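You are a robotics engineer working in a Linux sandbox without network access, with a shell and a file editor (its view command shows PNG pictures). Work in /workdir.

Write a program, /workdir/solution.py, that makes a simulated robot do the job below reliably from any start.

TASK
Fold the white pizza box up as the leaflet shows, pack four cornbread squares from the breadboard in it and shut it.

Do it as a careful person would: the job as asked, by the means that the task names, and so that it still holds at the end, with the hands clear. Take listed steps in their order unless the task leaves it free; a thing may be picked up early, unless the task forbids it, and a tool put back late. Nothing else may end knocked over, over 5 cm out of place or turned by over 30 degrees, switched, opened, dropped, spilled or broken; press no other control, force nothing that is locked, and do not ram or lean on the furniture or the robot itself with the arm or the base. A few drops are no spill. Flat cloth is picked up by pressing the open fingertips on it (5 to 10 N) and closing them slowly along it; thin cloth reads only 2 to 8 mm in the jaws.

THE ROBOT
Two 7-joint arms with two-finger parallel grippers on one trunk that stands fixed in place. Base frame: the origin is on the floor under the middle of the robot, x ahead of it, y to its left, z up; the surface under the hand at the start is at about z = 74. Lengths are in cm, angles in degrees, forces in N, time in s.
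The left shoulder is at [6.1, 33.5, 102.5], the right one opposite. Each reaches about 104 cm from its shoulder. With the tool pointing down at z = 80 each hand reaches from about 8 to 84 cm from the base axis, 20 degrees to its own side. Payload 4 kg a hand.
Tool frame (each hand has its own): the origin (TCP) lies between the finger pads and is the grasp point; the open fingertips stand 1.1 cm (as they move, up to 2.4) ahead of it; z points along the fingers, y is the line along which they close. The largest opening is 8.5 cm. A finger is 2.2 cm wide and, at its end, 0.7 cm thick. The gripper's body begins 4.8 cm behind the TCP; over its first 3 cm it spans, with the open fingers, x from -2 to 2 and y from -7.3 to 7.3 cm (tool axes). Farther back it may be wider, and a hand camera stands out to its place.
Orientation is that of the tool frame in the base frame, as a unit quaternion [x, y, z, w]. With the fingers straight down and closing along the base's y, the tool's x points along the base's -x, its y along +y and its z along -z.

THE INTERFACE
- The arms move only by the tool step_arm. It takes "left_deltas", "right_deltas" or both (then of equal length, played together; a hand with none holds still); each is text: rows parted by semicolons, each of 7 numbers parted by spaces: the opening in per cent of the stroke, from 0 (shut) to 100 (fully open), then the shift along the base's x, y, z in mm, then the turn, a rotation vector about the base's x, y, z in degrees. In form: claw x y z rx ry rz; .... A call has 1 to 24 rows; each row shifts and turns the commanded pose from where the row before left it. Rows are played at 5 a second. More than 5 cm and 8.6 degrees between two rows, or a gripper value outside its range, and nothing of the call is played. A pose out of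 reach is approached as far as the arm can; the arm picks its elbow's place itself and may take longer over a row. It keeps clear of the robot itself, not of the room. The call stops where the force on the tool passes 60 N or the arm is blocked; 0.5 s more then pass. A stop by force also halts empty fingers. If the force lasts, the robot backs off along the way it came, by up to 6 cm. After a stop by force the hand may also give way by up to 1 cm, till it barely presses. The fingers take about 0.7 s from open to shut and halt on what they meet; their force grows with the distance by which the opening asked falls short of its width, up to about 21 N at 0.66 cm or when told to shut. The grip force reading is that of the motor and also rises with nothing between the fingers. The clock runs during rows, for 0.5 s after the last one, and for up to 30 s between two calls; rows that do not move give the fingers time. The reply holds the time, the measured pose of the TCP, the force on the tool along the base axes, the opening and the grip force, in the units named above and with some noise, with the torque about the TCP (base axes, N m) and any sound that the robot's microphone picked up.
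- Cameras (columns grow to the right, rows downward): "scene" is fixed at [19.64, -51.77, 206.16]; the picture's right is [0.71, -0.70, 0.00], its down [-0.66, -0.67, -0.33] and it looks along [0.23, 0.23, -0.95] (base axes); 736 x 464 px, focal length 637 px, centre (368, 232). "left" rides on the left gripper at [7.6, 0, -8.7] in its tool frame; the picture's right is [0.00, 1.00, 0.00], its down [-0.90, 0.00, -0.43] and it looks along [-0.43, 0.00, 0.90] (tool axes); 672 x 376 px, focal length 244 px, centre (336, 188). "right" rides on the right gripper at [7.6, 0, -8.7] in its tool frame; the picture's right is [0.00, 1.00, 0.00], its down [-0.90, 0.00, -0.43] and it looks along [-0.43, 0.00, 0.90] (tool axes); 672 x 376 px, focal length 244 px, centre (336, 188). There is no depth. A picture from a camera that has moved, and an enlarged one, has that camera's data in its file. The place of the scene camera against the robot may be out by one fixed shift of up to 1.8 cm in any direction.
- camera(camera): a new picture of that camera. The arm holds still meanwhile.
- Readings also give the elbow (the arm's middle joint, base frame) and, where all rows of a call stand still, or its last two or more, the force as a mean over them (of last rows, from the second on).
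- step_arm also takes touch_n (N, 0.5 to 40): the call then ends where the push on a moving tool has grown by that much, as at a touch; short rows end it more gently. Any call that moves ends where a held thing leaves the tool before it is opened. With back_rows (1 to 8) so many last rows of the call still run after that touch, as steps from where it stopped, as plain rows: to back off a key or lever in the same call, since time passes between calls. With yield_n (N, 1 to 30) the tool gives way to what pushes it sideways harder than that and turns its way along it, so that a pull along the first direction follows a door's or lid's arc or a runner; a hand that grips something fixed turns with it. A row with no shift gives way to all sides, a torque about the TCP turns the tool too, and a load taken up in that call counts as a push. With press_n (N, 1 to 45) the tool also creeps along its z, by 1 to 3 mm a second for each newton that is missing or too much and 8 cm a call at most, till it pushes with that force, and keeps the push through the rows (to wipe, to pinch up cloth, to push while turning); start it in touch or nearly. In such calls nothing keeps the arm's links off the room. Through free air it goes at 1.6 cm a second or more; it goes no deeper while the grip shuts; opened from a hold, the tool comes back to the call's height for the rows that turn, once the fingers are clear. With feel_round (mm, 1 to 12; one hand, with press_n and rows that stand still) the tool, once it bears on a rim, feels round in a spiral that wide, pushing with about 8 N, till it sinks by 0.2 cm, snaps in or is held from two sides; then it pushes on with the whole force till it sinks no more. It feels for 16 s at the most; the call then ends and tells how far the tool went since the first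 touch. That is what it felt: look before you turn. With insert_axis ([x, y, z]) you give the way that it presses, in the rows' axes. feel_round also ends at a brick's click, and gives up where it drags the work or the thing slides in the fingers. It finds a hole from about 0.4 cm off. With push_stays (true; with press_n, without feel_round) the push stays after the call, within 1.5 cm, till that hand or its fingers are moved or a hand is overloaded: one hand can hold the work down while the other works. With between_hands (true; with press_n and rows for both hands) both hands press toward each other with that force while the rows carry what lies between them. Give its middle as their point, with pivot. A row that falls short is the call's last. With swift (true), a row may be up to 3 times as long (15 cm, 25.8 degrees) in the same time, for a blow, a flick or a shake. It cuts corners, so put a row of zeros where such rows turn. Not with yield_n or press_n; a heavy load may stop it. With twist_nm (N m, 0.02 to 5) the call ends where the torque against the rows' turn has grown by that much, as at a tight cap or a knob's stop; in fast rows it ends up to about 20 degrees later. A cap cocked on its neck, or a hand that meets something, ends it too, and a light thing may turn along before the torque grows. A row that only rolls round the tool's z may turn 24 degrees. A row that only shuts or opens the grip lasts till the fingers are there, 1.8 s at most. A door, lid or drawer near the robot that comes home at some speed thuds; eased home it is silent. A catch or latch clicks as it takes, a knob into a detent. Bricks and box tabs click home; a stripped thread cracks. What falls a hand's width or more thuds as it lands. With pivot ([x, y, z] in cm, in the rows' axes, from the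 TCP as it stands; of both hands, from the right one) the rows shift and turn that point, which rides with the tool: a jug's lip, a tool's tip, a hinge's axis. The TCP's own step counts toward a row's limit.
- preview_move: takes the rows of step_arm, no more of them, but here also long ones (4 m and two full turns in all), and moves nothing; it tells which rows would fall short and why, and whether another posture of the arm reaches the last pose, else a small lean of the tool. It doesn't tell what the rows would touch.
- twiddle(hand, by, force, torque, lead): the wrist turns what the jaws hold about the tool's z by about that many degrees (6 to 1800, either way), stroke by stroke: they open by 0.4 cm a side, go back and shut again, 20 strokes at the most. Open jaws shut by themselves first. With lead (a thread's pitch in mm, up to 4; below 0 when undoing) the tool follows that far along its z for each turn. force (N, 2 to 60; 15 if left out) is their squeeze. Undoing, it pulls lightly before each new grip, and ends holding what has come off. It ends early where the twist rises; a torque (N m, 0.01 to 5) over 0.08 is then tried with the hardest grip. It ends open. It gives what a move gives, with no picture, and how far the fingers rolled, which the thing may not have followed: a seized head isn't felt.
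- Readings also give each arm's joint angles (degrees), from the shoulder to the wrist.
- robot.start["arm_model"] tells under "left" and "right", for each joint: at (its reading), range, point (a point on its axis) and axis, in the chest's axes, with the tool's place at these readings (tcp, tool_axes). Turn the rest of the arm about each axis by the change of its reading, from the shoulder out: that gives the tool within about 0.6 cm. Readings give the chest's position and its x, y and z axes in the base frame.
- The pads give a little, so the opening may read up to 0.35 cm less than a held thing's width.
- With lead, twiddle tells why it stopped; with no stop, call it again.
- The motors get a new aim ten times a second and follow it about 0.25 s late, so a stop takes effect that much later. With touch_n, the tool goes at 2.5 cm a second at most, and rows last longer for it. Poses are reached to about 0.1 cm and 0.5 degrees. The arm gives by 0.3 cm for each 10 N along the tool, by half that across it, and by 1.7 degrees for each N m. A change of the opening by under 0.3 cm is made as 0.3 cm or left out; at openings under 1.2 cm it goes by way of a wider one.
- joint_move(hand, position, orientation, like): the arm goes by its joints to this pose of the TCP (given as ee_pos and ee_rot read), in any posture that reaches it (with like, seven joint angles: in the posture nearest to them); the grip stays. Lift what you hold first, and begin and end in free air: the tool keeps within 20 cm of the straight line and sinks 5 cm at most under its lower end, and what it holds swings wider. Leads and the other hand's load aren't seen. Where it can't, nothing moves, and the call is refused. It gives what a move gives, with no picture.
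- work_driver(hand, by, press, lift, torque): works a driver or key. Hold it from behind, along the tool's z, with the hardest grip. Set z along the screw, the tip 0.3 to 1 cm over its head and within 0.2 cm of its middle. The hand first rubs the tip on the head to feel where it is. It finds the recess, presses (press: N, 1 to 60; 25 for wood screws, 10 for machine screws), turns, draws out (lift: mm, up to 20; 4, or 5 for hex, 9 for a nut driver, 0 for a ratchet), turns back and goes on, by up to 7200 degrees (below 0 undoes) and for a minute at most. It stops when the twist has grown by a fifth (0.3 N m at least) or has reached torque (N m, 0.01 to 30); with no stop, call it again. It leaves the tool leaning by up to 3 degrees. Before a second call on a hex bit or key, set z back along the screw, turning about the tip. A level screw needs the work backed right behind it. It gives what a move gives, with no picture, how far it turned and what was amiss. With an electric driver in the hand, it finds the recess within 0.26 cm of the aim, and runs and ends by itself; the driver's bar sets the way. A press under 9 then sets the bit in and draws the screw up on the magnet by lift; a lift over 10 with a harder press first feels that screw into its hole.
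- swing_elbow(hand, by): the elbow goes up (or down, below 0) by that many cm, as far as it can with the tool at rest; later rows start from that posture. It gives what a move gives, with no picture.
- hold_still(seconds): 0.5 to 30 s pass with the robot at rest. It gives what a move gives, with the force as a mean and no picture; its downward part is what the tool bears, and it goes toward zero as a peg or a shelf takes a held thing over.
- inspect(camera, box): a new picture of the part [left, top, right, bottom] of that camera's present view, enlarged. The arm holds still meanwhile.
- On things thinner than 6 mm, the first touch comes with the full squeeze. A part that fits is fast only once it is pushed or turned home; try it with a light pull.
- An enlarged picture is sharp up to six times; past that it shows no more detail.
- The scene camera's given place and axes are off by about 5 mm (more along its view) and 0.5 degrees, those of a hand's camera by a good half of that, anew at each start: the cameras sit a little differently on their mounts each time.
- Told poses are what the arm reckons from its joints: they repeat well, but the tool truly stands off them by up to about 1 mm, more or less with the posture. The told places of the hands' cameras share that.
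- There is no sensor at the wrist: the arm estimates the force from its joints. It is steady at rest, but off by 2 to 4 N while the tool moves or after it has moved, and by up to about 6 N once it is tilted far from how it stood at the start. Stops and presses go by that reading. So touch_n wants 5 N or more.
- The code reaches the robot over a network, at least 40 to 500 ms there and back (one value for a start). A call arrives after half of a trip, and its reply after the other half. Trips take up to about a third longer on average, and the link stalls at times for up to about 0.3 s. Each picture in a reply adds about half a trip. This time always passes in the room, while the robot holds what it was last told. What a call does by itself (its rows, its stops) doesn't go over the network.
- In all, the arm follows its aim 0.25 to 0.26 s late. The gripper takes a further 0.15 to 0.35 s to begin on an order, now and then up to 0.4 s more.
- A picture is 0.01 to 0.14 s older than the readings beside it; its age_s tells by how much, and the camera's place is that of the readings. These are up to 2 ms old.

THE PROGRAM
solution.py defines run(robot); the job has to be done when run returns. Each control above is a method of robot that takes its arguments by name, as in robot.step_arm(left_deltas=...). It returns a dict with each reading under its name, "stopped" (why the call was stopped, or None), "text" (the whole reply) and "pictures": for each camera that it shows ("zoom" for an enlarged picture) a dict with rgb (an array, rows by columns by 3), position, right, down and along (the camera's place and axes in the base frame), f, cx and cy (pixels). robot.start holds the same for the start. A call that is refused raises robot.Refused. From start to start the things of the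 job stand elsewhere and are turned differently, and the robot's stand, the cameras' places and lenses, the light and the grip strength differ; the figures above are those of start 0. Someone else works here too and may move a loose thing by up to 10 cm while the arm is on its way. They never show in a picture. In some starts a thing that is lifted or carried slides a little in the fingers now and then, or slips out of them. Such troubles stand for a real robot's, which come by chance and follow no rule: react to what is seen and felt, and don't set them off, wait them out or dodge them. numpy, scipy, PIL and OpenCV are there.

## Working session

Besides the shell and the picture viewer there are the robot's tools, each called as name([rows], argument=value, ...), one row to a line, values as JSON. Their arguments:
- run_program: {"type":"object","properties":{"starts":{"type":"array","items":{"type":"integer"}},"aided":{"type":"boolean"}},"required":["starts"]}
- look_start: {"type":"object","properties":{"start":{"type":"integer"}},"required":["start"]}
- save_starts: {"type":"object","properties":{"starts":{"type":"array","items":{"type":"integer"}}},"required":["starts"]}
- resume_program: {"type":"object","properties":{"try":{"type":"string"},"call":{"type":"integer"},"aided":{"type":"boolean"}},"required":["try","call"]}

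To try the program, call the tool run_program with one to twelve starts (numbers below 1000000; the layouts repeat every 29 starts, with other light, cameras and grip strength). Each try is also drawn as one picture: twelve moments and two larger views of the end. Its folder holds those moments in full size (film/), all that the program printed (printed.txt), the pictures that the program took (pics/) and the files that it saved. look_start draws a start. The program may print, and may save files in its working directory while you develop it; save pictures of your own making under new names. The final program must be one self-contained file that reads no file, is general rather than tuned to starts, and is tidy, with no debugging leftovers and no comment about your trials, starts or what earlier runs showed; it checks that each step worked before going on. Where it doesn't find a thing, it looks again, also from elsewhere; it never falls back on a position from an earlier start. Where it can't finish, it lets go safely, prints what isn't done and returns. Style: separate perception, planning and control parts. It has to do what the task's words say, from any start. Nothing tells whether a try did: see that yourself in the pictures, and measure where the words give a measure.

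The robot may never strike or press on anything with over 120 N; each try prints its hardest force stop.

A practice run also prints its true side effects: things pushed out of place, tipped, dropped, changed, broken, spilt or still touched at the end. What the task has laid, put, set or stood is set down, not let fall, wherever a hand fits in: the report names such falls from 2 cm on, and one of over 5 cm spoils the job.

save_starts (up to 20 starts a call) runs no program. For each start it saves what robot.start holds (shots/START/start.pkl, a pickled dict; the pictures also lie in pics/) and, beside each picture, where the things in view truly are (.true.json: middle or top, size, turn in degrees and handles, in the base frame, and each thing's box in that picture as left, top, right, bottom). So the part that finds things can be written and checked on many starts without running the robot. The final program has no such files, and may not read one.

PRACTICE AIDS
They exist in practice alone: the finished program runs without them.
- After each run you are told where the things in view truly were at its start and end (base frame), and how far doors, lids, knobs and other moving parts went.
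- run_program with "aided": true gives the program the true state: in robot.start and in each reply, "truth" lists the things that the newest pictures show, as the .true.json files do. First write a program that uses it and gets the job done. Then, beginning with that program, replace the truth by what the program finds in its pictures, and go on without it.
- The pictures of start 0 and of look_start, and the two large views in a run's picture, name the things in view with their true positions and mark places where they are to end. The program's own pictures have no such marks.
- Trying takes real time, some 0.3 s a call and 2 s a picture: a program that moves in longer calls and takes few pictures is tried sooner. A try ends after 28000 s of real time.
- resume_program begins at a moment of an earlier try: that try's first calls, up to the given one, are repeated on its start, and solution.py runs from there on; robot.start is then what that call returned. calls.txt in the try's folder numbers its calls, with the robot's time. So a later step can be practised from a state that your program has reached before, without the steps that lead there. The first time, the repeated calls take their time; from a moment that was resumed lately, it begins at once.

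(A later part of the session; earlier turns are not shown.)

```bash
cd /workdir && cat src/e_job.py
```

```text
# ======================================================================================
# Control: the job
# ======================================================================================
UPRIGHT = 80.0               # walls and wings have to stand at least this steeply
HELD = 2.5                   # N of grip that show a square between the fingers
GENTLE = 7.0                 # N at which a move near the squares is given up


class Job:
    def __init__(self, robot):
        self.arms = Arms(robot)
        self.eyes = Eyes(self.arms)
        self.packed, self.locked, self.bite = [], False, 0.0
        self.changed, self.awkward, self.failures = [], [], 0

    @property
    def box(self):
        return self.eyes.box

    def expect(self, folds):
        self.eyes.box = self.box.folded(folds)

    def is_up(self, panels, least=UPRIGHT):
        return all(self.box.angle(panel) > least for panel in panels)

    # ---- the order of the work ---------------------------------------------------------
    def steps(self):
        """Each step: what it brings about, the test for that, the means, and the room that it needs."""
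        back_ears, front_ears = ([("ear", sx, sy) for sx in (1, -1)] for sy in (1, -1))
        return [
            ("a side wall is raised", lambda: max(map(self.box.angle, SIDES)) > 52, self.raise_first_side, None),
            ("both side walls stand", lambda: self.is_up(SIDES), self.raise_side, side_work),
            ("the back ears are folded in", lambda: self.is_up(back_ears, 60), lambda: self.fold_ears("right", back_ears), wall_work),
            ("the front ears are folded in", lambda: self.is_up(front_ears, 60), lambda: self.fold_ears("left", front_ears), wall_work),
            ("the front wall is rolled over and locked", lambda: self.locked and self.is_up(["front"], 75), self.fold_front, wall_work),
            ("the wings are folded", lambda: self.is_up(WINGS, 88), self.fold_wing, lid_work),
            ("the flap is folded", lambda: self.is_up(["flap"], 38), lambda: self.fold(["flap"], (84,), 3), lid_work),
            ("the back wall and lid are raised", lambda: self.is_up(["back"], 25), self.raise_lid, lid_work),
            ("four squares are packed", lambda: len(self.packed) >= 4, self.pack, lid_work),
            ("the lid is shut", lambda: self.box.angle("back") + self.box.angle("lid") > 174, self.shut, lid_work)]

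    def run(self):
        steps = self.steps()
        try:
            self.eyes.survey()
            while steps:
                self.carry_out(*steps[0])
                steps.pop(0)
        except Trouble as trouble:
            print("Stopped because %s. Not done: %s." % (trouble, "; ".join(step[0] for step in steps)))
        self.arms.let_go()

    def carry_out(self, what, done, act, work):
        """Acts and looks till the step is done; after trouble the hands let go and begin anew."""
        self.awkward, self.eyes.tolerance = [], STRAY_WOOD
        for self.failures in range(7):
            if done():
                return
            self.changed = []
            try:
                if work:
                    self.make_room(work)
                act()
            except Trouble as trouble:
                print("Trying again, because %s." % trouble)
                self.awkward += [self.box] * isinstance(trouble, OutOfReach)
                self.arms.let_go()
            self.eyes.find_box(self.changed)
        if not done():
            raise Trouble("the tries ran out")

    # ---- shared moves ------------------------------------------------------------------
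    def pinch(self, hand):
        self.arms.grip(hand, 0)
        self.check_card(hand)

    def check_card(self, hand):
        if not 0.15 < self.arms.width(hand) < 0.7:
            raise Trouble("the %s hand has not got the card" % hand)

    def hold_down(self, hand, pose, force, sideways=0 * EX):
        self.arms.travel(hand, backed(pose, 5), 90)
        self.eyes.confirm(hand)
        self.arms.press(hand, pose, force, sideways)
        self.eyes.confirm()

    def make_room(self, work):
        """Slides the box by a side wall to where the hands can do this work."""
        arms = self.arms
        for _ in range(2):
            goal = plan_place(self.box, self.eyes.room, work, self.awkward)
            if goal is None:
                return
            crease, path = plan_slide(self.box, goal, self.eyes.room)
            angle, height = min(self.box.angle(crease.panel), 90), 3.5 if self.packed else 2.4
            low, high = (on_panel(angle, radius, 0)[0] for radius in (2.4, WALL))
            middle, opening = (low + high) / 2, high - low + 2.4
            arms.travel("right", crease.tips(middle, 6.5, 0, opening))
            self.eyes.confirm("right")
            arms.lower("right", crease.tips(middle, height, 0, opening))
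            arms.move("right", [crease.tips(part * middle, height, 0, part * opening) for part in np.linspace(1, 0, 7)])
            self.pinch("right")
            arms.move("right", [raised(pose, height - 2.4) for pose in path], 1.5)
            arms.grip("right", opening + middle)
            arms.move("right", [raised(arms.aim["right"], 6)], 1.5)
            self.eyes.box = goal
            self.eyes.find_box()

    # ---- panels that lie flat ------------------------------------------------------------
    def find_edge(self, hand, crease, preload):
        """Slides a finger over the table against the free edge and gives the thrust that it has there."""
        arms, start, reach = self.arms, crease.length + 1.5, crease.length - preload
        arms.move(hand, [crease.push(start, 0.6)], 0.7)
        arms.settle(hand)
        arms.move(hand, [crease.push(start, -0.4)], 0.25)
        for _ in range(4):
            arms.move(hand, [crease.push(reach, -0.4)], 0.25)
            bent = (tip(arms.pose(hand)) - tip(arms.aim[hand])) @ crease.out
            if bent > preload - 0.15:
                crease.origin = crease.origin + np.clip(reach + bent - crease.length + 0.15, -0.8, 0.8) * crease.out
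                return (bent + 0.15) / GIVE[0]
            reach -= preload - bent + 0.1
            if reach < crease.length - preload - 1.0:
                break
        raise Trouble("the finger finds no edge")

    def lift_edge(self, crease):
        """Levers a flat panel off the table by its edge, so that a finger can get under it."""
        thrust, length = self.find_edge("right", crease, 1.25), crease.length
        self.arms.move("right", [crease.stroke(angle, thrust) for angle in [*range(0, 61, 3), 60, 60, 60]])
        self.arms.move("right", [crease.stroke(30 + 30 * part, thrust, part) for part in np.linspace(1, 0, 7)]
                       + [crease.push(length + 1.6, length / 2 + 0.5)], 1.0)

    def push_over(self, crease, top, seconds):
        """Bends a panel from below to the top angle, holds it there till it takes a set, and eases it back."""
        arms, angles, rest = self.arms, np.arange(top, 14, -4)[::-1], rest_angle(top)
        arms.move("right", [crease.push(crease.length + 1.6, 0.4)], 1.0)
        arms.settle("right")
        arms.move("right", [crease.sweep(angle) for angle in angles if angle < 70], 1.0, touch_n=16)
        arms.move("right", [crease.sweep(angle) for angle in angles if angle >= 70], 1.0)
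        arms.wait(seconds)
        parts = np.linspace(1, 0, 12)
        if top < 100:
            back = [crease.sweep(rest + part * (top - rest), part) for part in parts]
            back.append(shifted(back[-1], 0.8 * crease.out))
        else:
            back = [crease.stroke(rest + 6 + part * (top - rest - 6), 0, part / 2) for part in parts]
        arms.move("right", back + [shifted(back[-1], 0.2 * crease.out + UP), shifted(back[-1], 0.5 * crease.out + 4 * UP)], 1.0)

    def fold(self, panels, tops, seconds=6):
        crease, hold, top = plan_fold(self.box, self.eyes.room, panels, tops, self.failures)
        self.arms.travel("right", crease.push(crease.length + 1.5, 2.0))
        self.hold_down("left", hold, 27, 8.5 * crease.out)
        self.changed = [crease.panel]
        if self.box.angle(crease.panel) < 15:
            self.lift_edge(crease)
        self.push_over(crease, top, seconds)
        self.expect({crease.panel: rest_angle(top) - 3})
        self.arms.lift_off("left")

    def raise_first_side(self):
        self.fold(SIDES, (150, 130, 110))

    def raise_side(self):
        self.fold([min(SIDES, key=self.box.angle)], (150,))

    def fold_wing(self):
        self.fold([min(WINGS, key=self.box.angle)], (159,))

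    # ---- ears and front wall -------------------------------------------------------------
    def fold_ears(self, hand, panels):
        arms = self.arms
        ears = [Ear(hand, self.box, panel) for panel in panels if self.box.angle(panel) < 60]
        if hand == "right":
            arms.travel(hand, ears[0].approach(7))
        self.hold_down(OTHER[hand], base_hold(self.box, OTHER[hand]), 12)
        for ear in ears:
            arms.travel(hand, ear.approach(6))
            arms.lower(hand, ear.approach(2.7))
            self.pinch(hand)
            arms.move(hand, [ear.pose(angle) for angle in np.linspace(ear.start, Ear.TOP, 19)])
            arms.wait(6)
            self.check_card(hand)
            arms.move(hand, [ear.pose(angle) for angle in np.linspace(Ear.TOP, 86, 8)])
            arms.grip(hand, 2.5)
            arms.move(hand, [ear.pose(86, 8, 2.5)], 1.5)
            self.expect({ear.panel: 83})
        if hand == "left":
            arms.rest(hand)
        arms.lift_off(OTHER[hand])

    def lift_inner_wall(self):
        """Creases the inner wall first, so that its tabs will later come down over their slots."""
        arms, crease = self.arms, Crease.for_hand("left", self.box, "top")
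        arms.travel("left", crease.push(crease.length + 1.5, 2.0))
        thrust = self.find_edge("left", crease, 1.5)
        self.changed = ["inner"]
        arms.move("left", [crease.on_edge(angle, np.interp(angle, [6, 18, 60], [thrust, 21, 20]), min(3.5, angle / 9))
                           for angle in range(0, 88, 3)])
        arms.wait(3)
        arms.move("left", [crease.on_edge(52 + 35 * part, 18 * part, 3.5 * part) for part in np.linspace(1, 0, 8)]
                  + [crease.push(crease.length + 1.5, crease.length + 2)], 1.0)
        self.expect({"inner": 48})

    def lift_front_wall(self, front):
        """Takes the inner wall by its faces, bends it further and raises the front wall by it."""
        arms = self.arms
        self.changed = ["inner"]
        arms.travel("left", front.grip(0, 66, 6.5, 4.6))
        arms.move("left", [front.grip(0, 66, 2.2, opening) for opening in np.linspace(4.6, 0, 8)], 1.5)
        self.pinch("left")
        arms.move("left", [front.grip(0, bend, 1.75) for bend in np.linspace(66, 110, 8)])
        arms.wait(3)
        self.changed = ["front"]
        arms.move("left", [front.grip(58 * part, np.interp(part, [0, 0.6, 1], [110, 70, 62])) for part in np.linspace(0, 1, 12)])
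        arms.wait(5)
        arms.move("left", [front.grip(wall, 62) for wall in np.linspace(58, 35, 5)])
        arms.grip("left", 3)
        arms.move("left", [front.grip(35, 62, 6.5, 3)], 1.5)
        self.expect({"front": 31, "inner": 58})

    def lock_front_wall(self, front):
        """The left hand rolls the double wall over the ears; the right one presses its tabs into their slots."""
        arms, scoop, stood = self.arms, front.scoop(), self.is_up(["front"])
        arms.travel("left", scoop[0], 92)
        arms.move("left", scoop[1:3], 1.0)
        self.changed = ["front"]
        self.expect({"front": 52, "top": 33, "inner": 72})
        try:
            arms.move("left", scoop[3:] + front.roll())
            arms.move("left", [opened(arms.aim["left"], 0.5)] * 3)
            if not 0.75 < arms.width("left") < 1.25:
                raise Trouble("the inner wall does not lie against the ears")
            arms.lift_off("right")
            self.press_tabs_home(front.top(), stood)
        finally:
            self.ease_pinch(3 if self.locked else STROKE, 8)
            arms.move("left", [backed(arms.aim["left"], 8)], 1.5)

    def ease_pinch(self, opening, rows):
        here = self.arms.pose("left")
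        self.arms.move("left", [opened(here, part) for part in np.linspace(here[2], opening, rows + 1)[1:]])

    def press_tabs_home(self, top, stood):
        """Both tabs have to click, unless the wall already stood by itself; once they are in their slots, the pinch only rubs."""
        arms = self.arms
        arms.move("right", [raised(top, 3)])
        arms.move("right", [raised(top, 0.3)], 1.0)
        idle = arms.force("right")[2]
        for depth in (0.5, 1.0, *np.arange(1.5, 3.1, 0.25)):
            arms.move("right", [raised(top, -depth)], 0.25)
            if arms.force("right")[2] - idle > (39 if arms.clicks >= 2 else 47):
                break
        arms.wait(4)
        self.ease_pinch(1.3, 1)
        arms.wait(4)
        self.locked = arms.clicks >= 2 or stood
        if self.locked:
            self.expect({"front": 90, "top": 85, "inner": 95, **dict.fromkeys(SIDES, 88),
                         **{("ear", sx, -1): 90 for sx in (1, -1)}})
        arms.move("right", [top, raised(top, 6)], 0.7)

    def fold_front(self):
        front = Front(self.box)
        self.hold_down("right", base_hold(self.box, "right"), 27, -8.5 * self.box.R @ EY)
        if self.box.angle("inner") < 25:
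            self.lift_inner_wall()
        if self.box.angle("front") < 20:
            self.lift_front_wall(front)
        self.lock_front_wall(front)

    # ---- lid -------------------------------------------------------------------------------
    def raise_lid(self):
        """Raises the back wall and the lid by the flap, and lets them spring back to a slant."""
        arms, lid, flap = self.arms, Lid(self.box), min(self.box.angle("flap"), 53)
        arms.travel("right", lid.by_flap(0, flap + 8, 6.5, 4.2))
        self.hold_down("left", lid.base_hold(), 18)
        arms.move("right", [lid.by_flap(0, flap + 8, 2.4, opening) for opening in (4.2, 3, 2, 1, 0)], 1.5)
        self.pinch("right")
        self.changed = ["back"]
        arms.move("right", [lid.by_flap(angle, flap + np.interp(angle, [0, 20, 105], [8, 0, -20])) for angle in np.linspace(0, 105, 30)])
        arms.wait(5)
        arms.move("right", [lid.by_flap(44 + 61 * part, flap - 20 * part) for part in np.linspace(1, 0, 14)])
        arms.grip("right", 3)
        arms.move("right", [lid.by_flap(44, flap, 7, 3)], 1.5)
        self.expect({"back": 39, "lid": 2.5})
        arms.lift_off("left")

    def shut(self):
        """The right hand swings the lid over; the left one tucks the flap in and presses the lid home."""
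        arms, lid = self.arms, Lid(self.box)
        start = self.box.angle("back") + self.box.angle("lid") - 11
        arms.travel("right", (lid.behind(start)[0] + 14 * UP, *lid.astride(100)[1:]), 100)
        arms.move("right", [lid.behind(start)])
        self.hold_down("left", lid.wall_hold(), 20)
        arms.move("right", [lid.astride(start)], 1.5)
        arms.settle("right")
        self.changed = ["back"]
        arms.move("right", [lid.astride(angle) for angle in np.arange(149, start, -2.5)[::-1]])
        arms.lift_off("left")
        arms.travel("left", shifted(lid.tucking(149, 30), 2 * UP - 2 * lid.out), 92)
        arms.move("left", [lid.tucking(149, 30)], 1.0)
        arms.settle("left")
        self.tuck_flap(lid)
        above = lid.finger(-15.3, 9.5)
        arms.move("left", [raised(arms.aim["left"], 3.5), above], 1.5)
        arms.follow({"left": [raised(above, -4.2)], "right": [lid.astride(178)]}, 0.5)
        arms.move("right", [shifted(arms.aim["right"], by) for by in (1.5 * UP + lid.out, 7 * UP + 3 * lid.out)], 1.0)
        arms.wait(3)
        arms.move("left", [above], 0.7)
        self.expect({"back": 88, "lid": 92, "flap": 88})
        self.changed = ["lid"]

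    def tuck_flap(self, lid):
        arms, parts = self.arms, np.linspace(0, 1, 17)[1:]
        gives = [0.25 * max(0, 1.2 * part - 0.2) * lid.out for part in parts]
        arms.follow({"left": [shifted(lid.tucking(149 + 13 * part, 40 + 65 * part), give) for part, give in zip(parts, gives)],
                     "right": [shifted(lid.astride(149 + 13 * part), -give) for part, give in zip(parts, gives)]})
        wanted = CARD / 2 - lid.flap_point(162, 107, 3.0, CARD / 2)[0]
        for _ in range(3):
            right = arms.pose("right")
            behind = tip(right, y=right[2] / 2 * np.sign(right[1][:, 1] @ lid.out))
            extra = min((behind - tip(arms.pose("left"), x=-1.1)) @ lid.out - wanted, 0.7)
            if extra < 0.15:
                break
            arms.follow({hand: [shifted(arms.aim[hand], share * extra * lid.out)] for hand, share in (("left", 0.9), ("right", -0.5))})
        left, squeeze = arms.aim["left"], arms.aim["right"][0] - lid.astride(162)[0]
        drop, parts = 6.0 - lid.flap_point(162, 105, 3.0, CARD / 2)[1], np.linspace(0, 1, 7)[1:]
        arms.follow({"left": [raised(left, drop * min(1, 1.5 * part)) for part in parts],
                     "right": [shifted(lid.astride(162 + 9 * part), squeeze) for part in parts]})
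        arms.follow({"left": [shifted(arms.aim["left"], 0.5 * UP - 2.5 * lid.out)], "right": [lid.astride(171)]}, 0.45)

    # ---- squares ---------------------------------------------------------------------------
    def pack(self):
        self.packed = self.eyes.find_packed()
        for _ in range(4 - len(self.packed)):
            self.transfer(free_slot(self.box, self.packed))
            self.packed = self.eyes.find_packed()

    def transfer(self, slot):
        """Takes one square into the box; if the way is barred, the square is put back."""
        arms, eyes = self.arms, self.eyes
        square, grip = choose_square(eyes.find_loose(), self.box, slot, self.failures)
        self.bite = bite_for(arms.squeeze("left"))
        arms.travel("left", raised(grip, 6))
        square, others = eyes.find_again(square)
        plan = plan_transfer(square, others, self.box, slot)
        if not plan:
            raise Trouble("there is no longer room to take the square")
        grip, place = plan
        height = place[0][2] + 5.8
        self.take(grip)
        try:
            self.carry(place, height)
            eyes.confirm()
            self.set_down(place)
        except Trouble:
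            if self.hold_square():
                self.carry(grip, height)
                self.set_down(grip)
            raise

    def hold_square(self):
        """Whether the left fingers have a square; till they feel one, they shut to the next width that it may have."""
        arms = self.arms
        for opening in CAKE_WIDTHS - self.bite:
            if arms.squeeze("left") < HELD and opening < arms.aim["left"][2] - 0.3:
                arms.move("left", [opened(arms.aim["left"], opening)] * 4)
                arms.wait(0.5)
        return arms.squeeze("left") >= HELD

    def take(self, grip):
        self.arms.travel("left", raised(grip, 3), 80)
        try:
            self.arms.lower("left", grip, GENTLE)
            if not self.hold_square():
                raise Trouble("the fingers missed the square")
        except Trouble:
            self.leave_square(grip[2])
            raise

    def carry(self, goal, height):
        arms, here = self.arms, self.arms.aim["left"]
        arms.move("left", [raised(here, height - here[0][2])], 1.5)
        if self.hold_square():
            arms.travel("left", opened(raised(goal, height - goal[0][2]), arms.aim["left"][2]), height, 2.5)
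        if not self.hold_square():
            raise Trouble("the square slipped out")

    def set_down(self, place):
        """A touch shortly above the place means that the square has slid down in the fingers and already stands."""
        arms = self.arms
        try:
            arms.lower("left", opened(place, arms.aim["left"][2]), GENTLE)
        except Trouble:
            if arms.pose("left")[0][2] > place[0][2] + 1.8:
                raise
        self.leave_square(arms.aim["left"][2] + self.bite + 0.6)

    def leave_square(self, opening):
        self.arms.move("left", [opened(self.arms.aim["left"], opening)] * 3)
        self.arms.move("left", [raised(self.arms.aim["left"], 6)], 1.5)


def run(robot):
    Job(robot).run()
```

```bash
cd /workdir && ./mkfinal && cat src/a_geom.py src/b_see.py
```

```text
"""Folds a pizza box from its flat blank, packs four cornbread squares in it and shuts it.

Geometry describes the box and the squares, perception fits them to the pictures, planning gives
the poses of the hands, and control plays these and checks each step before it goes on.
"""
import itertools
import re

import cv2
import numpy as np
from scipy.optimize import least_squares
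from scipy.spatial.transform import Rotation


class Trouble(Exception):
    """A step did not go as it should."""


class OutOfReach(Trouble):
    """An arm could not go where it was sent."""


# ======================================================================================
# Geometry: lengths in cm, angles in degrees
# ======================================================================================
EX, EY, UP = np.eye(3)
TABLE_Z = 74.0


def vec(*values):
    return np.array(values, float)


def unit(v):
    return np.asarray(v, float) / np.linalg.norm(v)


def wrap(angle):
    return (angle + 180) % 360 - 180


def azimuth(v):
    return np.degrees(np.arctan2(v[1], v[0]))


def cos_sin(angle):
    return np.cos(np.radians(angle)), np.sin(np.radians(angle))


def heading(angle):
    return vec(*cos_sin(angle), 0)


def rotation(vector):
    return cv2.Rodrigues(np.radians(np.asarray(vector, float)))[0]


def turn(axis, angle):
    return rotation(unit(axis) * angle)


def rotation_vector(R):
    return np.degrees(Rotation.from_matrix(R).as_rotvec())


def axes(z, x):
    """The orientation whose z is the given one and whose x is as near as can be to x."""
    z = unit(z)
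    x = unit(x - z * (x @ z))
    return np.column_stack([x, np.cross(z, x), z])


# ======================================================================================
# The box: rigid panels on creases, described as the flat blank lies
# (origin under the middle of the base, x along the front wall, y toward the lid)
# ======================================================================================
CARD = 0.3
SIDE_X, BASE_Y, EAR_Y, WALL = 8.65, 9.16, 8.82, 4.95
LID_Y, WING_X, FLAP_Y, TUCK = 14.05, 8.2, 31.38, 4.17


def both_sides(half):
    return half + [(-x, y) for x, y in reversed(half)]


def make_panels():
    """name: (parent, middle of its crease, direction away from the crease, outline)"""
    panels = {
        "base": (None, None, None, both_sides([(SIDE_X, -BASE_Y), (SIDE_X, BASE_Y)])),
        "front": ("base", (0, -BASE_Y), -EY, both_sides([(8.8, -14.08), (8.8, -BASE_Y)])),
        "top": ("front", (0, -14.08), -EY, both_sides([(8.4, -14.72), (8.4, -14.08)])),
        "inner": ("top", (0, -14.72), -EY, both_sides([(8.1, -19.45), (8.4, -14.72)])),
        "back": ("base", (0, BASE_Y), EY, both_sides([(8.7, BASE_Y), (8.7, LID_Y)])),
        "lid": ("back", (0, LID_Y), EY, both_sides([(8.3, LID_Y), (8.3, FLAP_Y)])),
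        "flap": ("lid", (0, FLAP_Y), EY, both_sides([(7.8, FLAP_Y), (6.6, 35.57)])),
    }
    side = [(SIDE_X, -8.85), (13.6, -8.85), (13.6, 8.85), (SIDE_X, 8.85)]
    ear = [(9.0, EAR_Y), (13.4, EAR_Y), (13.4, 12.63), (12.4, 14.6), (9.0, 14.6)]
    wing = [(WING_X, 14.77), (9.28, 15.03), (10.33, 15.92), (11.29, 17.24), (12.35, 19.33),
            (12.35, 29.24), (WING_X, 30.87)]
    for sx in (1, -1):
        panels["side", sx] = ("base", (sx * SIDE_X, 0), sx * EX, [(sx * x, y) for x, y in side])
        panels["wing", sx] = ("lid", (sx * WING_X, 24), sx * EX, [(sx * x, y) for x, y in wing])
        for sy in (1, -1):
            panels["ear", sx, sy] = (("side", sx), (sx * 11.2, sy * EAR_Y), sy * EY,
                                     [(sx * x, sy * y) for x, y in ear])
    return panels


PANELS = make_panels()
SIDES, WINGS = ([(name, 1), (name, -1)] for name in ("side", "wing"))
CORNERS = [vec(*[(x, y, z) for x, y in panel[3] for z in (0, CARD)]) for panel in PANELS.values()]
CAKE, BEVEL, BOARD = (4.6, 5.2, 3.0), 0.33, 1.0


class Box:
    """Where the box lies on the table and how far each crease is folded."""

    def __init__(self, x, y, yaw, folds=None):
        self.centre, self.yaw, self.folds = vec(x, y, TABLE_Z), yaw, dict(folds or {})
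        self.R = turn(UP, yaw)

    def folded(self, folds):
        return Box(*self.centre[:2], self.yaw, {**self.folds, **folds})

    def angle(self, panel):
        return self.folds.get(panel, 0.0)

    def moved(self, x, y, yaw):
        return Box(x, y, yaw, self.folds)

    def point(self, x, y, z=0.0):
        return self.centre + self.R @ vec(x, y, z)

    def local(self, points):
        return (points - self.centre) @ self.R

    def holds(self, point):
        return max(abs(self.local(point)[:2])) < SIDE_X

    def frame(self, panel):
        """(R, t) that takes the flat blank's coordinates on this panel into the room."""
        parent, crease, out, _ = PANELS[panel]
        if parent is None:
            return self.R, self.centre
        R, t = self.frame(parent)
        fold, pivot = rotation(vec(out[1], -out[0], 0) * self.angle(panel)), vec(*crease, CARD / 2)
        return R @ fold, t + R @ (pivot - fold @ pivot)

    def solids(self):
        """The corners of each panel, in the room."""
        frames = [self.frame(panel) for panel in PANELS]
        return [corners @ R.T + t for corners, (R, t) in zip(CORNERS, frames)]

    def rims(self):
        """Points along the edges of all panels."""
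        return np.vstack([np.linspace(a, b, int(np.linalg.norm(b - a) / 1.5) + 2)
                          for corners in self.solids() for a, b in zip(corners[::2], np.roll(corners[::2], 1, axis=0))])


class Square:
    """A cornbread square: the middle of its underside, its heading and its size."""

    def __init__(self, x, y, z, yaw, size=CAKE):
        self.foot, self.yaw, self.size = vec(x, y, z), yaw, vec(*size)

    def solids(self):
        signs = vec(*itertools.product((-1, 1), repeat=3))
        corners = np.vstack([signs * (self.size / 2 - BEVEL * (1 - face)) for face in np.eye(3)])
        return [corners @ turn(UP, self.yaw).T + self.foot + self.size[2] / 2 * UP]

    def distance(self, points):
        """How far the nearest of the points is from the square; below zero inside it."""
        beyond = abs((points - self.foot - self.size[2] / 2 * UP) @ turn(UP, self.yaw)) - self.size / 2
        return (np.linalg.norm(beyond.clip(min=0), axis=1) + beyond.max(axis=1).clip(max=0)).min()


# ======================================================================================
# Perception
# ======================================================================================
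MOUNT_ERROR = vec(0.3, 0.3, 0.3, 0.3, 0.3, 0.3)      # of a hand's camera: shift and turn
MAP_ORIGIN, MAP_CELL, MAP_SHAPE = vec(0, -100), 0.5, (230, 320)
WOOD = vec(0.78, 0.47)                               # the table's green and blue over its red, once colours are balanced
NEAREST_X = 31.0                                     # nearer to the robot, the table may have ended
MAP_XY = MAP_ORIGIN + MAP_CELL * np.moveaxis(np.indices(MAP_SHAPE), 0, -1)


def sample(image, pixels, nearest=False):
    pixels = np.asarray(pixels, np.float32)
    return cv2.remap(image.astype(np.float32), pixels[..., 0], pixels[..., 1],
                     cv2.INTER_NEAREST if nearest else cv2.INTER_LINEAR)


class View:
    """One picture, with the colour ratios that tell card, wood and cake apart."""

    def __init__(self, picture, error=np.zeros(6), opening=None, cast=None):
        self.place = vec(*picture["position"])
        self.axes = vec(picture["right"], picture["down"], picture["along"])
        self.focus, self.middle, self.error = picture["f"], vec(picture["cx"], picture["cy"]) - 0.5, error
        colours = cv2.GaussianBlur(picture["rgb"].astype(np.float32), (0, 0), 0.7) + 1
        self.red, ratios = colours[..., 0], colours[..., 1:] / colours[..., :1]
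        self.clear = self.clear_of_fingers(opening)
        self.cast = self.colour_cast(ratios) if cast is None else cast
        green, self.blue = np.moveaxis(ratios / self.cast, 2, 0)
        glaring = self.red > 245
        pale = np.where(glaring, np.maximum(self.blue, ratios[..., 1]) > 0.85, self.blue > 0.69)
        self.card = self.clear & pale & (green > 0.84) & (green < 1.15) & (self.red > 35)
        self.wood = self.clear & ~pale & (self.blue > 0.28) & (green > 0.66) & (green < 1.08)
        self.bare = self.wood & (self.blue < np.where(glaring, 0.75, 0.59))
        self.warm = self.clear & (self.blue < 0.5) & (green > 0.48) & (green < 0.98)
        self.cake = self.warm & (self.blue < 0.39)
        self.reddish = green - self.blue / 2 < 0.512
        yellow = 0.5 + 0.77 * green
        self.glow = np.log(self.red * yellow / np.where(green > 0.45, self.blue / yellow, 1).clip(0.24, 1))

    def clear_of_fingers(self, opening):
        row, column = np.indices(self.red.shape)
        if opening is None:
            return row >= 0
        aside = abs(column - self.middle[0])
        return (row < 203 + 0.45 * np.maximum(0, aside - 30 - 11 * opening)) | (aside < 9 * opening) & (row < 325)

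    def colour_cast(self, ratios):
        """How the camera tints the table."""
        seen = self.on_map(ratios * self.clear[..., None])[(abs(MAP_XY - (57, -10)) < (24, 50)).all(axis=2)]
        wooden = seen[(abs(seen - WOOD) < (0.14, 0.2)).all(axis=1)]
        return np.median(wooden, axis=0) / WOOD if len(wooden) else np.ones(2)

    def camera(self, error=None):
        error = self.error if error is None else error
        return self.place + error[:3] @ self.axes, rotation(error[3:]) @ self.axes

    def project(self, points, error=None):
        place, camera_axes = self.camera(error)
        seen = (points - place) @ camera_axes.T
        return self.middle + self.focus * seen[..., :2] / np.maximum(seen[..., 2:], 1.0)

    def on_level(self, pixel, z):
        place, camera_axes = self.camera()
        ray = np.append((pixel - self.middle) / self.focus, 1) @ camera_axes
        return place + ray * (z - place[2]) / ray[2]

    def on_map(self, image, z=TABLE_Z):
        """The image as it lies on the table top, or on another level."""
        return sample(image, self.project(np.dstack([MAP_XY, np.full(MAP_SHAPE, z)])))

    def hull(self, corners):
        pixels = self.project(corners)
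        return pixels, cv2.convexHull(pixels.astype(np.float32), clockwise=False, returnPoints=False)[:, 0]

    def cover(self, solids):
        """Which pixels the solids cover."""
        mask = np.zeros(self.red.shape, np.uint8)
        for pixels, hull in map(self.hull, solids):
            cv2.fillConvexPoly(mask, np.round(16 * pixels[hull]).astype(np.int32), 1, shift=4)
        return mask

    def outline(self, solids):
        """Points on the outline of the solids, as blends of their corners, and its normals."""
        blends, normals, first = [], [], 0
        for corners in solids:
            pixels, hull = self.hull(corners)
            for a, b in zip(hull, np.roll(hull, -1)):
                side = pixels[b] - pixels[a]
                length = np.linalg.norm(side)
                for along in np.arange(3.0, min(length, 600) - 2.5, 3.0):
                    blends.append((first + a, first + b, along / length))
                    normals.append(vec(side[1], -side[0]) / length)
            first += len(corners)
        blends, normals = np.reshape(blends, (-1, 3)), np.reshape(normals, (-1, 2))
        beyond = self.project(blend(solids, blends)) + 2.5 * normals
        keep = sample(self.clear & ~self.cover(solids).astype(bool), beyond[None], nearest=True)[0] > 0
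        return blends[keep], normals[keep]

    def edges(self, image, pixels, normals, reach, least):
        """Along each normal, where the image falls most steeply, and whether it does so clearly."""
        steps = np.arange(-reach - 2, reach + 2.1, 0.5)
        profile = sample(image, pixels[:, None] + steps[:, None] * normals[:, None])
        fall = profile[:, :-6] - profile[:, 6:]
        steps = steps[3:-3]
        peak = np.argmax(fall * (1 - 0.3 * (steps / (reach + 1)) ** 2), axis=1)
        height = fall[np.arange(len(peak)), peak]
        weight = np.maximum(fall - 0.6 * height[:, None], 0) * (abs(steps - steps[peak, None]) < 2.6) + 1e-9
        offset = weight @ steps / weight.sum(axis=1)
        return pixels + offset[:, None] * normals, height > least

    def card_edges(self, pixels, normals, reach):
        found, clear = self.edges(np.clip(self.blue, 0.3, 1.05), pixels, normals, reach, 0.10)
        inside, outside = (sample(mask, (found + by * normals)[None])[0] > 0.4
                           for mask, by in ((self.card, -2.5), (self.wood, 3.5)))
        return found, clear & inside & outside

    def cake_edges(self, pixels, normals, reach):
        found, clear = self.edges(self.glow, pixels, normals, reach, 0.2)
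        return found, clear & (sample(self.warm, (found - 3 * normals)[None])[0] > 0.4)


def blend(solids, blends):
    corners = np.vstack(solids)
    a, b = corners[blends[:, 0].astype(int)], corners[blends[:, 1].astype(int)]
    return a + blends[:, 2:] * (b - a)


def fit_outline(views, build, start, spread, find_edges, reaches):
    """Moves a model till its outline lies on the edges in the pictures.

    build(values) gives the solids and the camera's error (None: as known). The result is the
    values and the number of outline points that lie on an edge, and of those in view.
    """
    values = start = vec(*start)
    for reach in reaches:
        solids, error = build(values)
        matches = []
        for view in views:
            view.error = view.error if error is None else error
            blends, normals = view.outline(solids)
            if len(blends):
                found, good = find_edges(view, view.project(blend(solids, blends)), normals, reach)
                matches.append((view, blends[good], normals[good], found[good], len(good)))

        def misses(values):
            solids, error = build(values)
            return np.concatenate([[]] + [((view.project(blend(solids, blends), error) - found) * normals).sum(axis=1)
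                                          for view, blends, normals, found, _ in matches])

        def residuals(values):
            miss = misses(values)
            return np.r_[miss / np.sqrt(1 + (4 * miss / reach) ** 2) / 1.5, (values - start) / spread]

        values = least_squares(residuals, values, x_scale=np.minimum(spread, 2), max_nfev=8).x
    return values, int((abs(misses(values)) < 1.3).sum()), sum(match[4] for match in matches)


def likeness(view):
    return view.card.astype(np.float32) - view.wood


def search_box(views, box, turns, reach):
    """The place near the given one where the box's shape best fits what is white on the table."""
    white = sum(view.on_map(likeness(view)) for view in views).clip(-1, 1)
    shape = np.zeros(MAP_SHAPE, np.uint8)
    eye = views[0].place
    middle = vec(*MAP_SHAPE) / 2
    for corners in box.solids():
        cast = eye[:2] + (corners[:, :2] - eye[:2]) * (eye[2] - TABLE_Z) / np.maximum(eye[2] - corners[:, 2:], 5)
        cells = (cast - box.centre[:2]) / MAP_CELL + middle
        cv2.fillConvexPoly(shape, cv2.convexHull(np.round(cells[:, ::-1]).astype(np.int32)), 1)
    ring = cv2.dilate(shape, np.ones((11, 11))) - shape
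    pattern = (shape / shape.sum() - ring / ring.sum()).astype(np.float32)
    near = np.linalg.norm(MAP_XY - box.centre[:2], axis=2) < reach
    best = (-np.inf, box)
    for angle in turns:
        turned = cv2.warpAffine(pattern, cv2.getRotationMatrix2D(tuple(middle[::-1]), angle, 1), MAP_SHAPE[::-1])
        score = np.where(near, cv2.filter2D(white, -1, turned, borderType=cv2.BORDER_CONSTANT), -np.inf)
        cell = np.unravel_index(score.argmax(), MAP_SHAPE)
        if score[cell] > best[0]:
            best = (score[cell], box.moved(*MAP_XY[cell], wrap(box.yaw + angle)))
    return best[1]


def search_fold(views, box, panel):
    """The box with this crease at the angle that best fits what is white in the pictures."""
    whites = [likeness(view) for view in views]

    def fit(angle):
        solids = box.folded({panel: angle}).solids()
        return sum((view.cover(solids) * white).sum() for view, white in zip(views, whites)) - abs(angle - box.angle(panel))

    return box.folded({panel: max([box.angle(panel), *range(0, 100, 5)], key=fit)})


def fit_box(views, box, panels=(), with_camera=False):
    """The box with its place and these creases fitted, and how much of its outline was found."""
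    def make(values):
        return Box(*values[:3], {**box.folds, **dict(zip(panels, values[3:]))})

    start = [*box.centre[:2], box.yaw] + [box.angle(panel) for panel in panels] + [0.0] * 6 * with_camera
    spread = np.r_[3, 3, 10, [8] * len(panels), MOUNT_ERROR[:6 * with_camera]]
    values, found, count = fit_outline(
        views, lambda values: (make(values).solids(), values[-6:] if with_camera else None),
        start, spread, View.card_edges, (9, 5, 3, 2.5))
    if with_camera:
        for view in views:
            view.error = values[-6:]
    return make(values), found / max(count, 60)


def refit_box(views, box, changed):
    """Finds the box again after work on it: the best of several ways in which it may have changed."""
    guesses = [box, search_box(views, box, range(-40, 41, 4), 14)]
    for panel in changed:
        guesses += [other for guess in guesses for other in (search_fold(views, guess, panel), guess.folded({panel: 0}))]
    distinct = {(*np.round(guess.centre), round(guess.yaw / 4), *map(guess.angle, changed)): guess for guess in guesses[::-1]}
    return max((fit_box(views, guess, creases_in_sight(guess)) for guess in distinct.values()), key=lambda fit: fit[1])


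def creases_in_sight(box):
    """The creases that have been worked on and that shape the outline of the box.

    Once work on the lid has begun, the front wall is locked and serves as a fixed mark.
    """
    panels = [panel for panel in (*WINGS, "flap", "back", "lid") if panel in box.folds]
    panels = panels or [panel for panel in ("front", "inner") if panel in box.folds][:1]
    panels += [panel for panel in SIDES if panel in box.folds]
    return panels + [("ear", sx, sy) for sx in (1, -1) for sy in (1, -1)
                     if box.angle(("side", sx)) > 50 and box.angle(("ear", sx, sy)) < 60]


def calibrate(views, box, doubt):
    """The error in a camera's stated place and axes, from its pictures of the box."""
    error = fit_outline(views, lambda error: (box.solids(), error), np.zeros(6), doubt * MOUNT_ERROR,
                        View.card_edges, (14, 9, 5, 3))[0]
    for view in views:
        view.error = error
    return error


def on_board(view, square):
    """Whether the square stands on the board, whose wood is redder than the table's."""
    rim = vec(*[np.clip(1.5 * heading(angle), -1, 1) for angle in range(0, 360, 10)]) * (square.size / 2 + 0.7)
    pixels = view.project(rim @ turn(UP, square.yaw).T + square.foot)[None]
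    ground = sample(view.reddish, pixels)[sample(view.clear & (view.cover(square.solids()) == 0), pixels) > 0.99]
    return not len(ground) or ground.mean() > 0.4


def fit_square(view, x, y, packed):
    """The square near (x, y) that best fits the picture, and how much of its outline was found.

    Its height is left free in the fit, to take up the camera's error along its view.
    """
    def fit(start, spread, reaches):
        values, found, count = fit_outline([view], lambda values: (Square(*values).solids(), None),
                                           start, spread, View.cake_edges, reaches)
        return found / max(count, 12), tuple(values)

    size = view.focus / np.linalg.norm(vec(x, y, TABLE_Z + 3) - view.place)
    rough = max(fit((x, y, TABLE_Z + BOARD, yaw), vec(2, 2, 0.01, 30), (size, size / 2)) for yaw in (0, 45, 90, 135))[1]
    z = TABLE_Z + (CARD if packed else BOARD * on_board(view, Square(*rough)))
    share, (*foot, yaw) = max(fit((*rough[:2], z, rough[3] + yaw), vec(2, 2, 0.5, 30), (size, size / 2, 3, 2.5))
                              for yaw in (0, 90))
    return Square(*(foot + (z - foot[2]) / view.axes[2, 2] * view.axes[2]), yaw), share


def find_squares(view, box, packed=False):
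    """The cornbread squares in the box, or those outside it: warm spots that are brighter than what lies around."""
    level = TABLE_Z + 2.5
    seen, glow, cake = (view.on_map(image, level) for image in (view.clear, view.glow * view.clear, view.warm if packed else view.cake))
    radius = np.linalg.norm(np.indices((21, 21)) - 10, axis=0) * MAP_CELL

    def mean(image, where):
        kernel = where.astype(np.float32) / where.sum()
        return cv2.filter2D(image, -1, kernel) / np.maximum(cv2.filter2D(seen, -1, kernel), 1e-3)

    disc, ring = radius < 2.1, (radius > 3.4) & (radius < 4.6)
    whole = cv2.blur(seen, (11, 11)) > 0.8
    contrast = np.where(whole & (mean(cake, disc) > 0.7), mean(glow, disc) - mean(glow, ring), 0)
    peaks = (contrast > 0.3) & (contrast == cv2.dilate(contrast, np.ones((13, 13))))
    fits = [fit_square(view, x, y, packed) for x, y in MAP_XY[peaks] if box.holds(vec(x, y, level)) == packed]
    return merged(square for square, share in fits if share > (0.25 if packed else 0.6))


def merged(squares):
    """The squares without those that were seen twice."""
    kept = []
    for square in squares:
        kept += [square] * all(np.linalg.norm(square.foot - other.foot) > 3.5 for other in kept)
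    return kept


def flat_cover(solids):
    mask = np.zeros(MAP_SHAPE, np.uint8)
    for corners in solids:
        cells = np.round((corners[:, :2] - MAP_ORIGIN) / MAP_CELL).astype(np.int32)
        cv2.fillConvexPoly(mask, cv2.convexHull(cells[:, ::-1]), 1)
    return mask


def signed_distance(mask):
    outside, inside = (cv2.distanceTransform(part, cv2.DIST_L2, 5) for part in (1 - mask, mask))
    return MAP_CELL * (outside - inside)


class Room:
    """What stands on the table besides the box: the board, the squares, and all that is not seen to be bare."""

    def __init__(self, views, box, squares):
        board = flat_cover(Square(*square.foot, square.yaw, square.size + vec(3.6, 5.6, 0)).solids()[0] for square in squares)
        bare = cv2.dilate(board, np.ones((7, 7))) > 0
        for view in views:
            wood = view.bare | view.wood & (view.red > 245)
            bare |= view.on_map(wood | cv2.dilate(view.cover(box.solids()), np.ones((7, 7))) & view.clear) > 0.5
        tall = (~bare & (MAP_XY[..., 0] > NEAREST_X)).astype(np.uint8)
        tall = cv2.morphologyEx(cv2.morphologyEx(tall, cv2.MORPH_OPEN, np.ones((5, 5))), cv2.MORPH_CLOSE, np.ones((9, 9)))
        cakes = flat_cover(square.solids()[0] for square in squares)
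        self.layers = [(signed_distance(mask), TABLE_Z + height)
                       for mask, height in ((tall, 12), (cakes, BOARD + CAKE[2]), (board, BOARD))]

    def clearance(self, points):
        """How far each point is from the nearest of these things."""
        cells = np.round((points[..., :2] - MAP_ORIGIN) / MAP_CELL).astype(int).clip(0, vec(*MAP_SHAPE).astype(int) - 1)
        offsets = [(distance[cells[..., 0], cells[..., 1]], points[..., 2] - top) for distance, top in self.layers]
        return np.min([np.where(above > 0, np.hypot(np.maximum(beside, 0), above), beside) for beside, above in offsets], axis=0)


def wood_instead(view, box, hands):
    """The area in square cm of bare table that shows where the box should be and no ball of the hands is."""
    scale = view.focus / np.linalg.norm(box.point(0, 0) - view.place)
    inside = vec(*[box.point(x, y, z) for x in (-7, 7) for y in (-9.5, 8) for z in (0, 3.3)])
    rim, spot = (np.ones((int(size * scale) + 2,) * 2) for size in (1.4, 0.6))
    expected = cv2.erode(view.cover(box.solids()), rim) & ~view.cover([inside])
    for centre, radius in zip(hands[:, :3], hands[:, 3] + 1.5):
        depth = (centre - view.place) @ view.axes[2]
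        if depth > radius:
            cv2.circle(expected, view.project(centre).astype(int).tolist(), int(view.focus * radius / depth), 0, -1)
    return cv2.morphologyEx(expected & view.bare, cv2.MORPH_OPEN, spot).sum() / scale ** 2
```

```bash
cd /workdir && cat src/d_ctrl.py && grep -n "^def \|^class " src/c_plan.py
```

```text
# ======================================================================================
# Control: the arms
# ======================================================================================
class Arms:
    """Plays paths of poses on the robot and keeps track of what it was last told."""

    def __init__(self, robot):
        self.robot, self.reading, self.clicks = robot, robot.start, 0
        self.aim = {hand: self.pose(hand) for hand in HANDS}

    def pose(self, hand):
        return (vec(*self.reading[hand + "_ee_pos"]), Rotation.from_quat(self.reading[hand + "_ee_rot"]).as_matrix(),
                float(np.clip(self.reading[hand + "_grip_width"], 0, STROKE)))

    def width(self, hand):
        return self.pose(hand)[2]

    def squeeze(self, hand):
        return self.reading[hand + "_gripper_force"]

    def force(self, hand):
        return vec(*self.reading[hand + "_ft_force"])

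    def call(self, name, **arguments):
        try:
            reply = getattr(self.robot, name)(**arguments)
        except self.robot.Refused as refusal:
            raise Trouble("the robot refused a call: %s" % refusal)
        if "left_ee_pos" in reply:
            self.reading = reply
        self.clicks += reply["text"].count("click")
        return reply

    def wait(self, seconds):
        self.call("hold_still", seconds=seconds)

    def rows(self, hand, path):
        return "; ".join(" ".join("%.4f" % number for number in (
            100 * end[2] / STROKE, *(10 * (end[0] - start[0])), *rotation_vector(end[1] @ start[1].T)))
            for start, end in zip([self.aim[hand]] + path, path))

    def follow(self, paths, step=3.0, **options):
        """Moves hands along paths of equal length, in rows of at most step cm.

        It goes on when something slides out from between the fingers; whether that matters is for the caller to check.
        """
        rows, last = [], self.aim
        for poses in zip(*paths.values()):
            goal = dict(zip(paths, poses))
            count = int(np.ceil(max(steps_between(last[hand], goal[hand], step) for hand in goal) - 1e-6))
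            rows += [{hand: part_way(last[hand], goal[hand], (index + 1) / count) for hand in goal} for index in range(count)]
            last = goal
        for first in range(0, len(rows), 24):
            part = rows[first:first + 24]
            reply = self.call("step_arm", **options,
                              **{hand + "_deltas": self.rows(hand, [row[hand] for row in part]) for hand in paths})
            self.aim.update(part[-1])
            if reply["stopped"] or "out of reach" in reply["text"]:
                wanted = dict(self.aim)
                for hand in HANDS:
                    if reply["stopped"] or hand + " hand out of reach" in reply["text"]:
                        self.settle(hand)
                slid = re.search(r"row (\d+).*held thing left", reply["text"])
                if not reply["stopped"]:
                    raise OutOfReach("a place is out of reach")
                if not slid:
                    raise Trouble("a move was cut short (%s)" % reply["stopped"])
                for hand in set(HANDS) - set(paths):
                    self.move(hand, [wanted[hand]], 0.5)
                left_over = rows[min(first + int(slid[1]), len(rows) - 1):]
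                return self.follow({hand: [row[hand] for row in left_over] for hand in paths}, step, **options)

    def move(self, hand, path, step=3.0, **options):
        self.follow({hand: path}, step, **options)

    def settle(self, hand):
        """Takes the measured pose as the aim; for a hand that touches nothing."""
        self.aim[hand] = opened(self.pose(hand), self.aim[hand][2])

    def grip(self, hand, opening):
        self.move(hand, [opened(self.aim[hand], opening)])

    def travel(self, hand, goal, height=88.0, step=4.6, **options):
        roll = self.reading[hand + "_joint angles"][6] * (-1 if hand == "left" else 1)
        path = route(hand, self.aim[hand], roll, goal, height, self.aim[OTHER[hand]])
        self.move(hand, path + [goal], step, **options)
        self.settle(hand)

    def rest(self, hand):
        """Takes a hand out of the way and unwinds its arm, whose joints stray in the course of the work."""
        goal = rest_pose(hand)
        try:
            if np.linalg.norm(self.aim[hand][0] - goal[0]) > 1:
                self.travel(hand, goal)
            if abs(self.reading[hand + "_joint angles"][2]) < 20:
                return
        except Trouble:
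            if self.aim[hand][0][2] < goal[0][2] - 5:
                self.move(hand, [raised(self.aim[hand], goal[0][2] - self.aim[hand][0][2])])
        self.call("joint_move", hand=hand, position=goal[0].tolist(),
                  orientation=Rotation.from_matrix(goal[1]).as_quat().tolist(), like=REST_JOINTS[hand])
        self.settle(hand)

    def lower(self, hand, pose, force=12):
        """The last way in, which is given up if the hand meets something with this force."""
        self.move(hand, [pose], force / 30, touch_n=force)

    def press(self, hand, pose, force, sideways):
        """Bears down on the place with the force, and sideways with the given one."""
        self.move(hand, [raised(pose, 0.5)], 1.5)
        idle, give = self.force(hand), 0.08 * np.eye(3) - 0.04 * np.outer(pose[1][:, 2], pose[1][:, 2])
        offset = felt = np.zeros(3)
        for part in (0.4, 0.8, 1, 1, 1):
            offset = offset - give @ (part * (force * UP - sideways) - felt)
            offset *= min(1, 3.2 / np.linalg.norm(offset))
            self.move(hand, [shifted(pose, offset)], 0.4)
            felt = self.force(hand) - idle
        if felt[2] < force / 2:
            raise Trouble("the %s hand finds nothing to hold down" % hand)

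    def lift_off(self, hand):
        """Takes the load off a pressing finger and draws it back."""
        here = opened(self.pose(hand), self.aim[hand][2])
        self.move(hand, [raised(here, 0.1), raised(here, 0.6)], 0.4)
        self.move(hand, [within_reach(hand, backed(raised(here, 2), 7))])

    def let_go(self):
        """Frees both hands from whatever they touch or hold and takes them away."""
        def unload(hand):
            self.move(hand, [opened(self.pose(hand), self.aim[hand][2])], 0.4)
            if self.aim[hand][2] < self.width(hand) - 0.1:
                self.grip(hand, min(self.width(hand) + 1.5, STROKE))

        def draw_back(hand):
            if self.aim[hand][0][2] < 94:
                self.move(hand, [backed(raised(self.aim[hand], 0.5), 1), backed(raised(self.aim[hand], 1), 7)], 1.0)

        for act, hand in itertools.product((unload, draw_back, self.rest, self.rest), HANDS):
            try:
                act(hand)
            except Trouble:
                continue


# ======================================================================================
# Control: looking
# ======================================================================================
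SURVEY = {"right": (vec(56, -22, TABLE_Z), (120, 0, -120)), "left": (vec(56, 4, TABLE_Z), (70, -50))}
VIEW_HEIGHT = 41.0
STRAY_WOOD = 6.0             # square cm of table that may seem to show where the box is


class Eyes:
    """Takes pictures and keeps what is known of the box, the squares and the room."""

    def __init__(self, arms):
        self.arms, self.errors = arms, {camera: np.zeros(6) for camera in HANDS + ("scene",)}
        self.casts, self.box, self.room = {}, None, None
        self.squares, self.alarm, self.tolerance = [], 0.0, STRAY_WOOD

    def view(self, camera):
        picture = self.arms.call("camera", camera=camera)["pictures"][camera]
        view = View(picture, self.errors[camera], None if camera == "scene" else self.arms.width(camera), self.casts.get(camera))
        self.casts[camera] = view.cast
        return view

    def view_from(self, hand, target, offset, up):
        self.arms.travel(hand, view_pose(hand, target, offset, up), 92)
        return self.view(hand)

    def look_round(self, hand, shift):
        target, rolls = SURVEY[hand]
        self.arms.rest(OTHER[hand])
        return [self.view_from(hand, target + shift, VIEW_HEIGHT * UP, heading(azimuth(target - SHOULDER[hand]) + roll))
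                for roll in rolls]

    def survey(self):
        """Finds the flat blank and, by it, how the cameras sit; then what else is on the table."""
        for shift in (0 * EX, -14 * EY, 8 * EX + 12 * EY):
            views = self.look_round("right", shift)
            box, share = fit_box(views, search_box(views, Box(60, -20, 0), range(0, 360, 5), 60), with_camera=True)
            if share > 0.6:
                self.box, self.errors["right"] = box, views[0].error
                break
        else:
            raise Trouble("the flat box is not in sight")
        self.arms.rest("right")
        others = {"scene": [self.view("scene")], "left": self.look_round("left", 0 * EX)}
        for camera, doubt in (("scene", 4), ("left", 1)):
            self.errors[camera] = calibrate(others[camera], box, doubt)
        self.squares = merged(square for view in others["left"] + views for square in find_squares(view, box))
        self.room = Room(views + others["left"] + others["scene"], box, self.squares)
        self.arms.rest("left")

    def look_at_box(self, aside):
        middle = self.box.rims().mean(axis=0) * (1, 1, 0) + TABLE_Z * UP
        up = self.box.R @ EX * np.sign(self.box.R[:, 0] @ (middle - SHOULDER["right"]))
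        across = 3 * up + aside * 8 * self.box.R @ EY
        try:
            return [self.view_from("right", middle, VIEW_HEIGHT * UP + side * across, up) for side in (1, -1)]
        except Trouble:
            return [self.view("right")]
        finally:
            self.arms.rest("right")

    def find_box(self, changed=()):
        """Measures where the box is and how it is folded; the changed creases may be at any angle."""
        self.arms.rest("left")
        before = self.box
        for aside, enough in ((1, 0.7), (-1, 0.7), (0, 0.63), (1, 0.56)):
            box, share = refit_box(self.look_at_box(aside), self.box, changed)
            if share > enough:
                self.box = box
                if np.linalg.norm(box.point(0, 20) - before.point(0, 20)) + np.linalg.norm(box.centre - before.centre) < 1.5:
                    self.tolerance = max(self.tolerance, 1.5 * self.alarm)
                self.alarm = 0.0
                return
            self.box = box if share > 0.5 else search_box([self.view("scene")], self.box, range(0, 360, 5), 60)
        raise Trouble("the box is not in sight")

    def confirm(self, *hands):
        """Makes sure that the box is still where it was; an alarm that proves false raises the tolerance."""
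        for camera in ("scene",) + hands:
            in_view = balls([self.arms.pose(hand) for hand in HANDS if hand != camera])
            area = wood_instead(self.view(camera), self.box, in_view)
            if area > self.tolerance:
                self.alarm = area
                raise Trouble("the box seems to have been moved")

    def find_packed(self):
        view = self.view_from("left", self.box.centre, 34 * UP - 2 * self.box.R @ EY, EX + 0.4 * self.box.R @ EY)
        return find_squares(view, self.box, packed=True)

    def find_loose(self):
        """The squares outside the box: first where some were last seen, then all around."""
        known = [np.mean([square.foot for square in self.squares], axis=0)] if self.squares else []
        for target in known + [vec(x, y, TABLE_Z) for x, y in ((62, 10), (52, -4), (72, 0), (56, 24), (62, -18))]:
            view = self.view_from("left", target, 30 * UP, unit((target - SHOULDER["left"]) * (1, 1, 0)))
            squares = find_squares(view, self.box)
            if squares:
                self.squares = squares
                return squares
        raise Trouble("no more squares are in sight")

    def find_again(self, square):
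        """The square as the left hand sees it from close by, and the others around it."""
        seen = find_squares(self.view("left"), self.box)
        for found in seen:
            if np.linalg.norm(found.foot - square.foot) < 2:
                return found, [other for other in merged(seen + self.squares) if other is not found]
        raise Trouble("the square is no longer where it was")
23:def tip_length(opening):
28:def leaning(x, toward=None, angle=0.0):
34:def tips_at(point, R, opening=0.0, x=0.0, y=0.0):
39:def tip(pose, x=0.0, y=0.0):
43:def shifted(pose, by):
47:def raised(pose, by):
51:def backed(pose, by):
55:def opened(pose, opening):
59:def swing_and_twist(R):
66:def wrist_offset(hand, pose):
70:def wrist_roll(hand, pose):
75:def most_roll(hand, poses):
79:def elbows(wrists):
88:def arm_margins(wrists, fingers):
95:def reach_margin(hand, poses):
99:def balls(poses):
103:def arm_balls(hand, poses):
110:def gap(some, others):
116:def room_gap(room, some):
120:def steps_between(start, end, step):
124:def part_way(start, end, part):
128:def within_reach(hand, pose):
135:def route(hand, start, roll, goal, height, other):
155:def rest_pose(hand):
159:def view_pose(hand, target, offset, up, opening=0.0):
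171:def holding_pose(box, x, y, toward, angle):
176:def base_hold(box, hand):
186:def along_panel(angle, radius, outside=0.0):
191:def on_panel(angle, radius, outside=CARD / 2):
195:class Crease:
250:def rest_angle(top):
255:def plan_holds(box, room, panel, along):
272:def plan_fold(box, room, panels, tops, failures):
300:class Ear:
323:class Front:
364:class Lid:
424:def bite_for(strength):
429:def square_grip(foot, ahead, tilt, opening):
433:def plan_transfer(square, others, box, slot):
452:def choose_square(squares, box, slot, failures):
464:def free_slot(box, packed):
476:def side_work(box):
482:def wall_work(box):
493:def lid_work(box):
503:def carried(points, places):
510:def shortfall(value, wanted):
514:def plan_place(box, room, work, awkward):
540:def plan_slide(box, goal, room):
```

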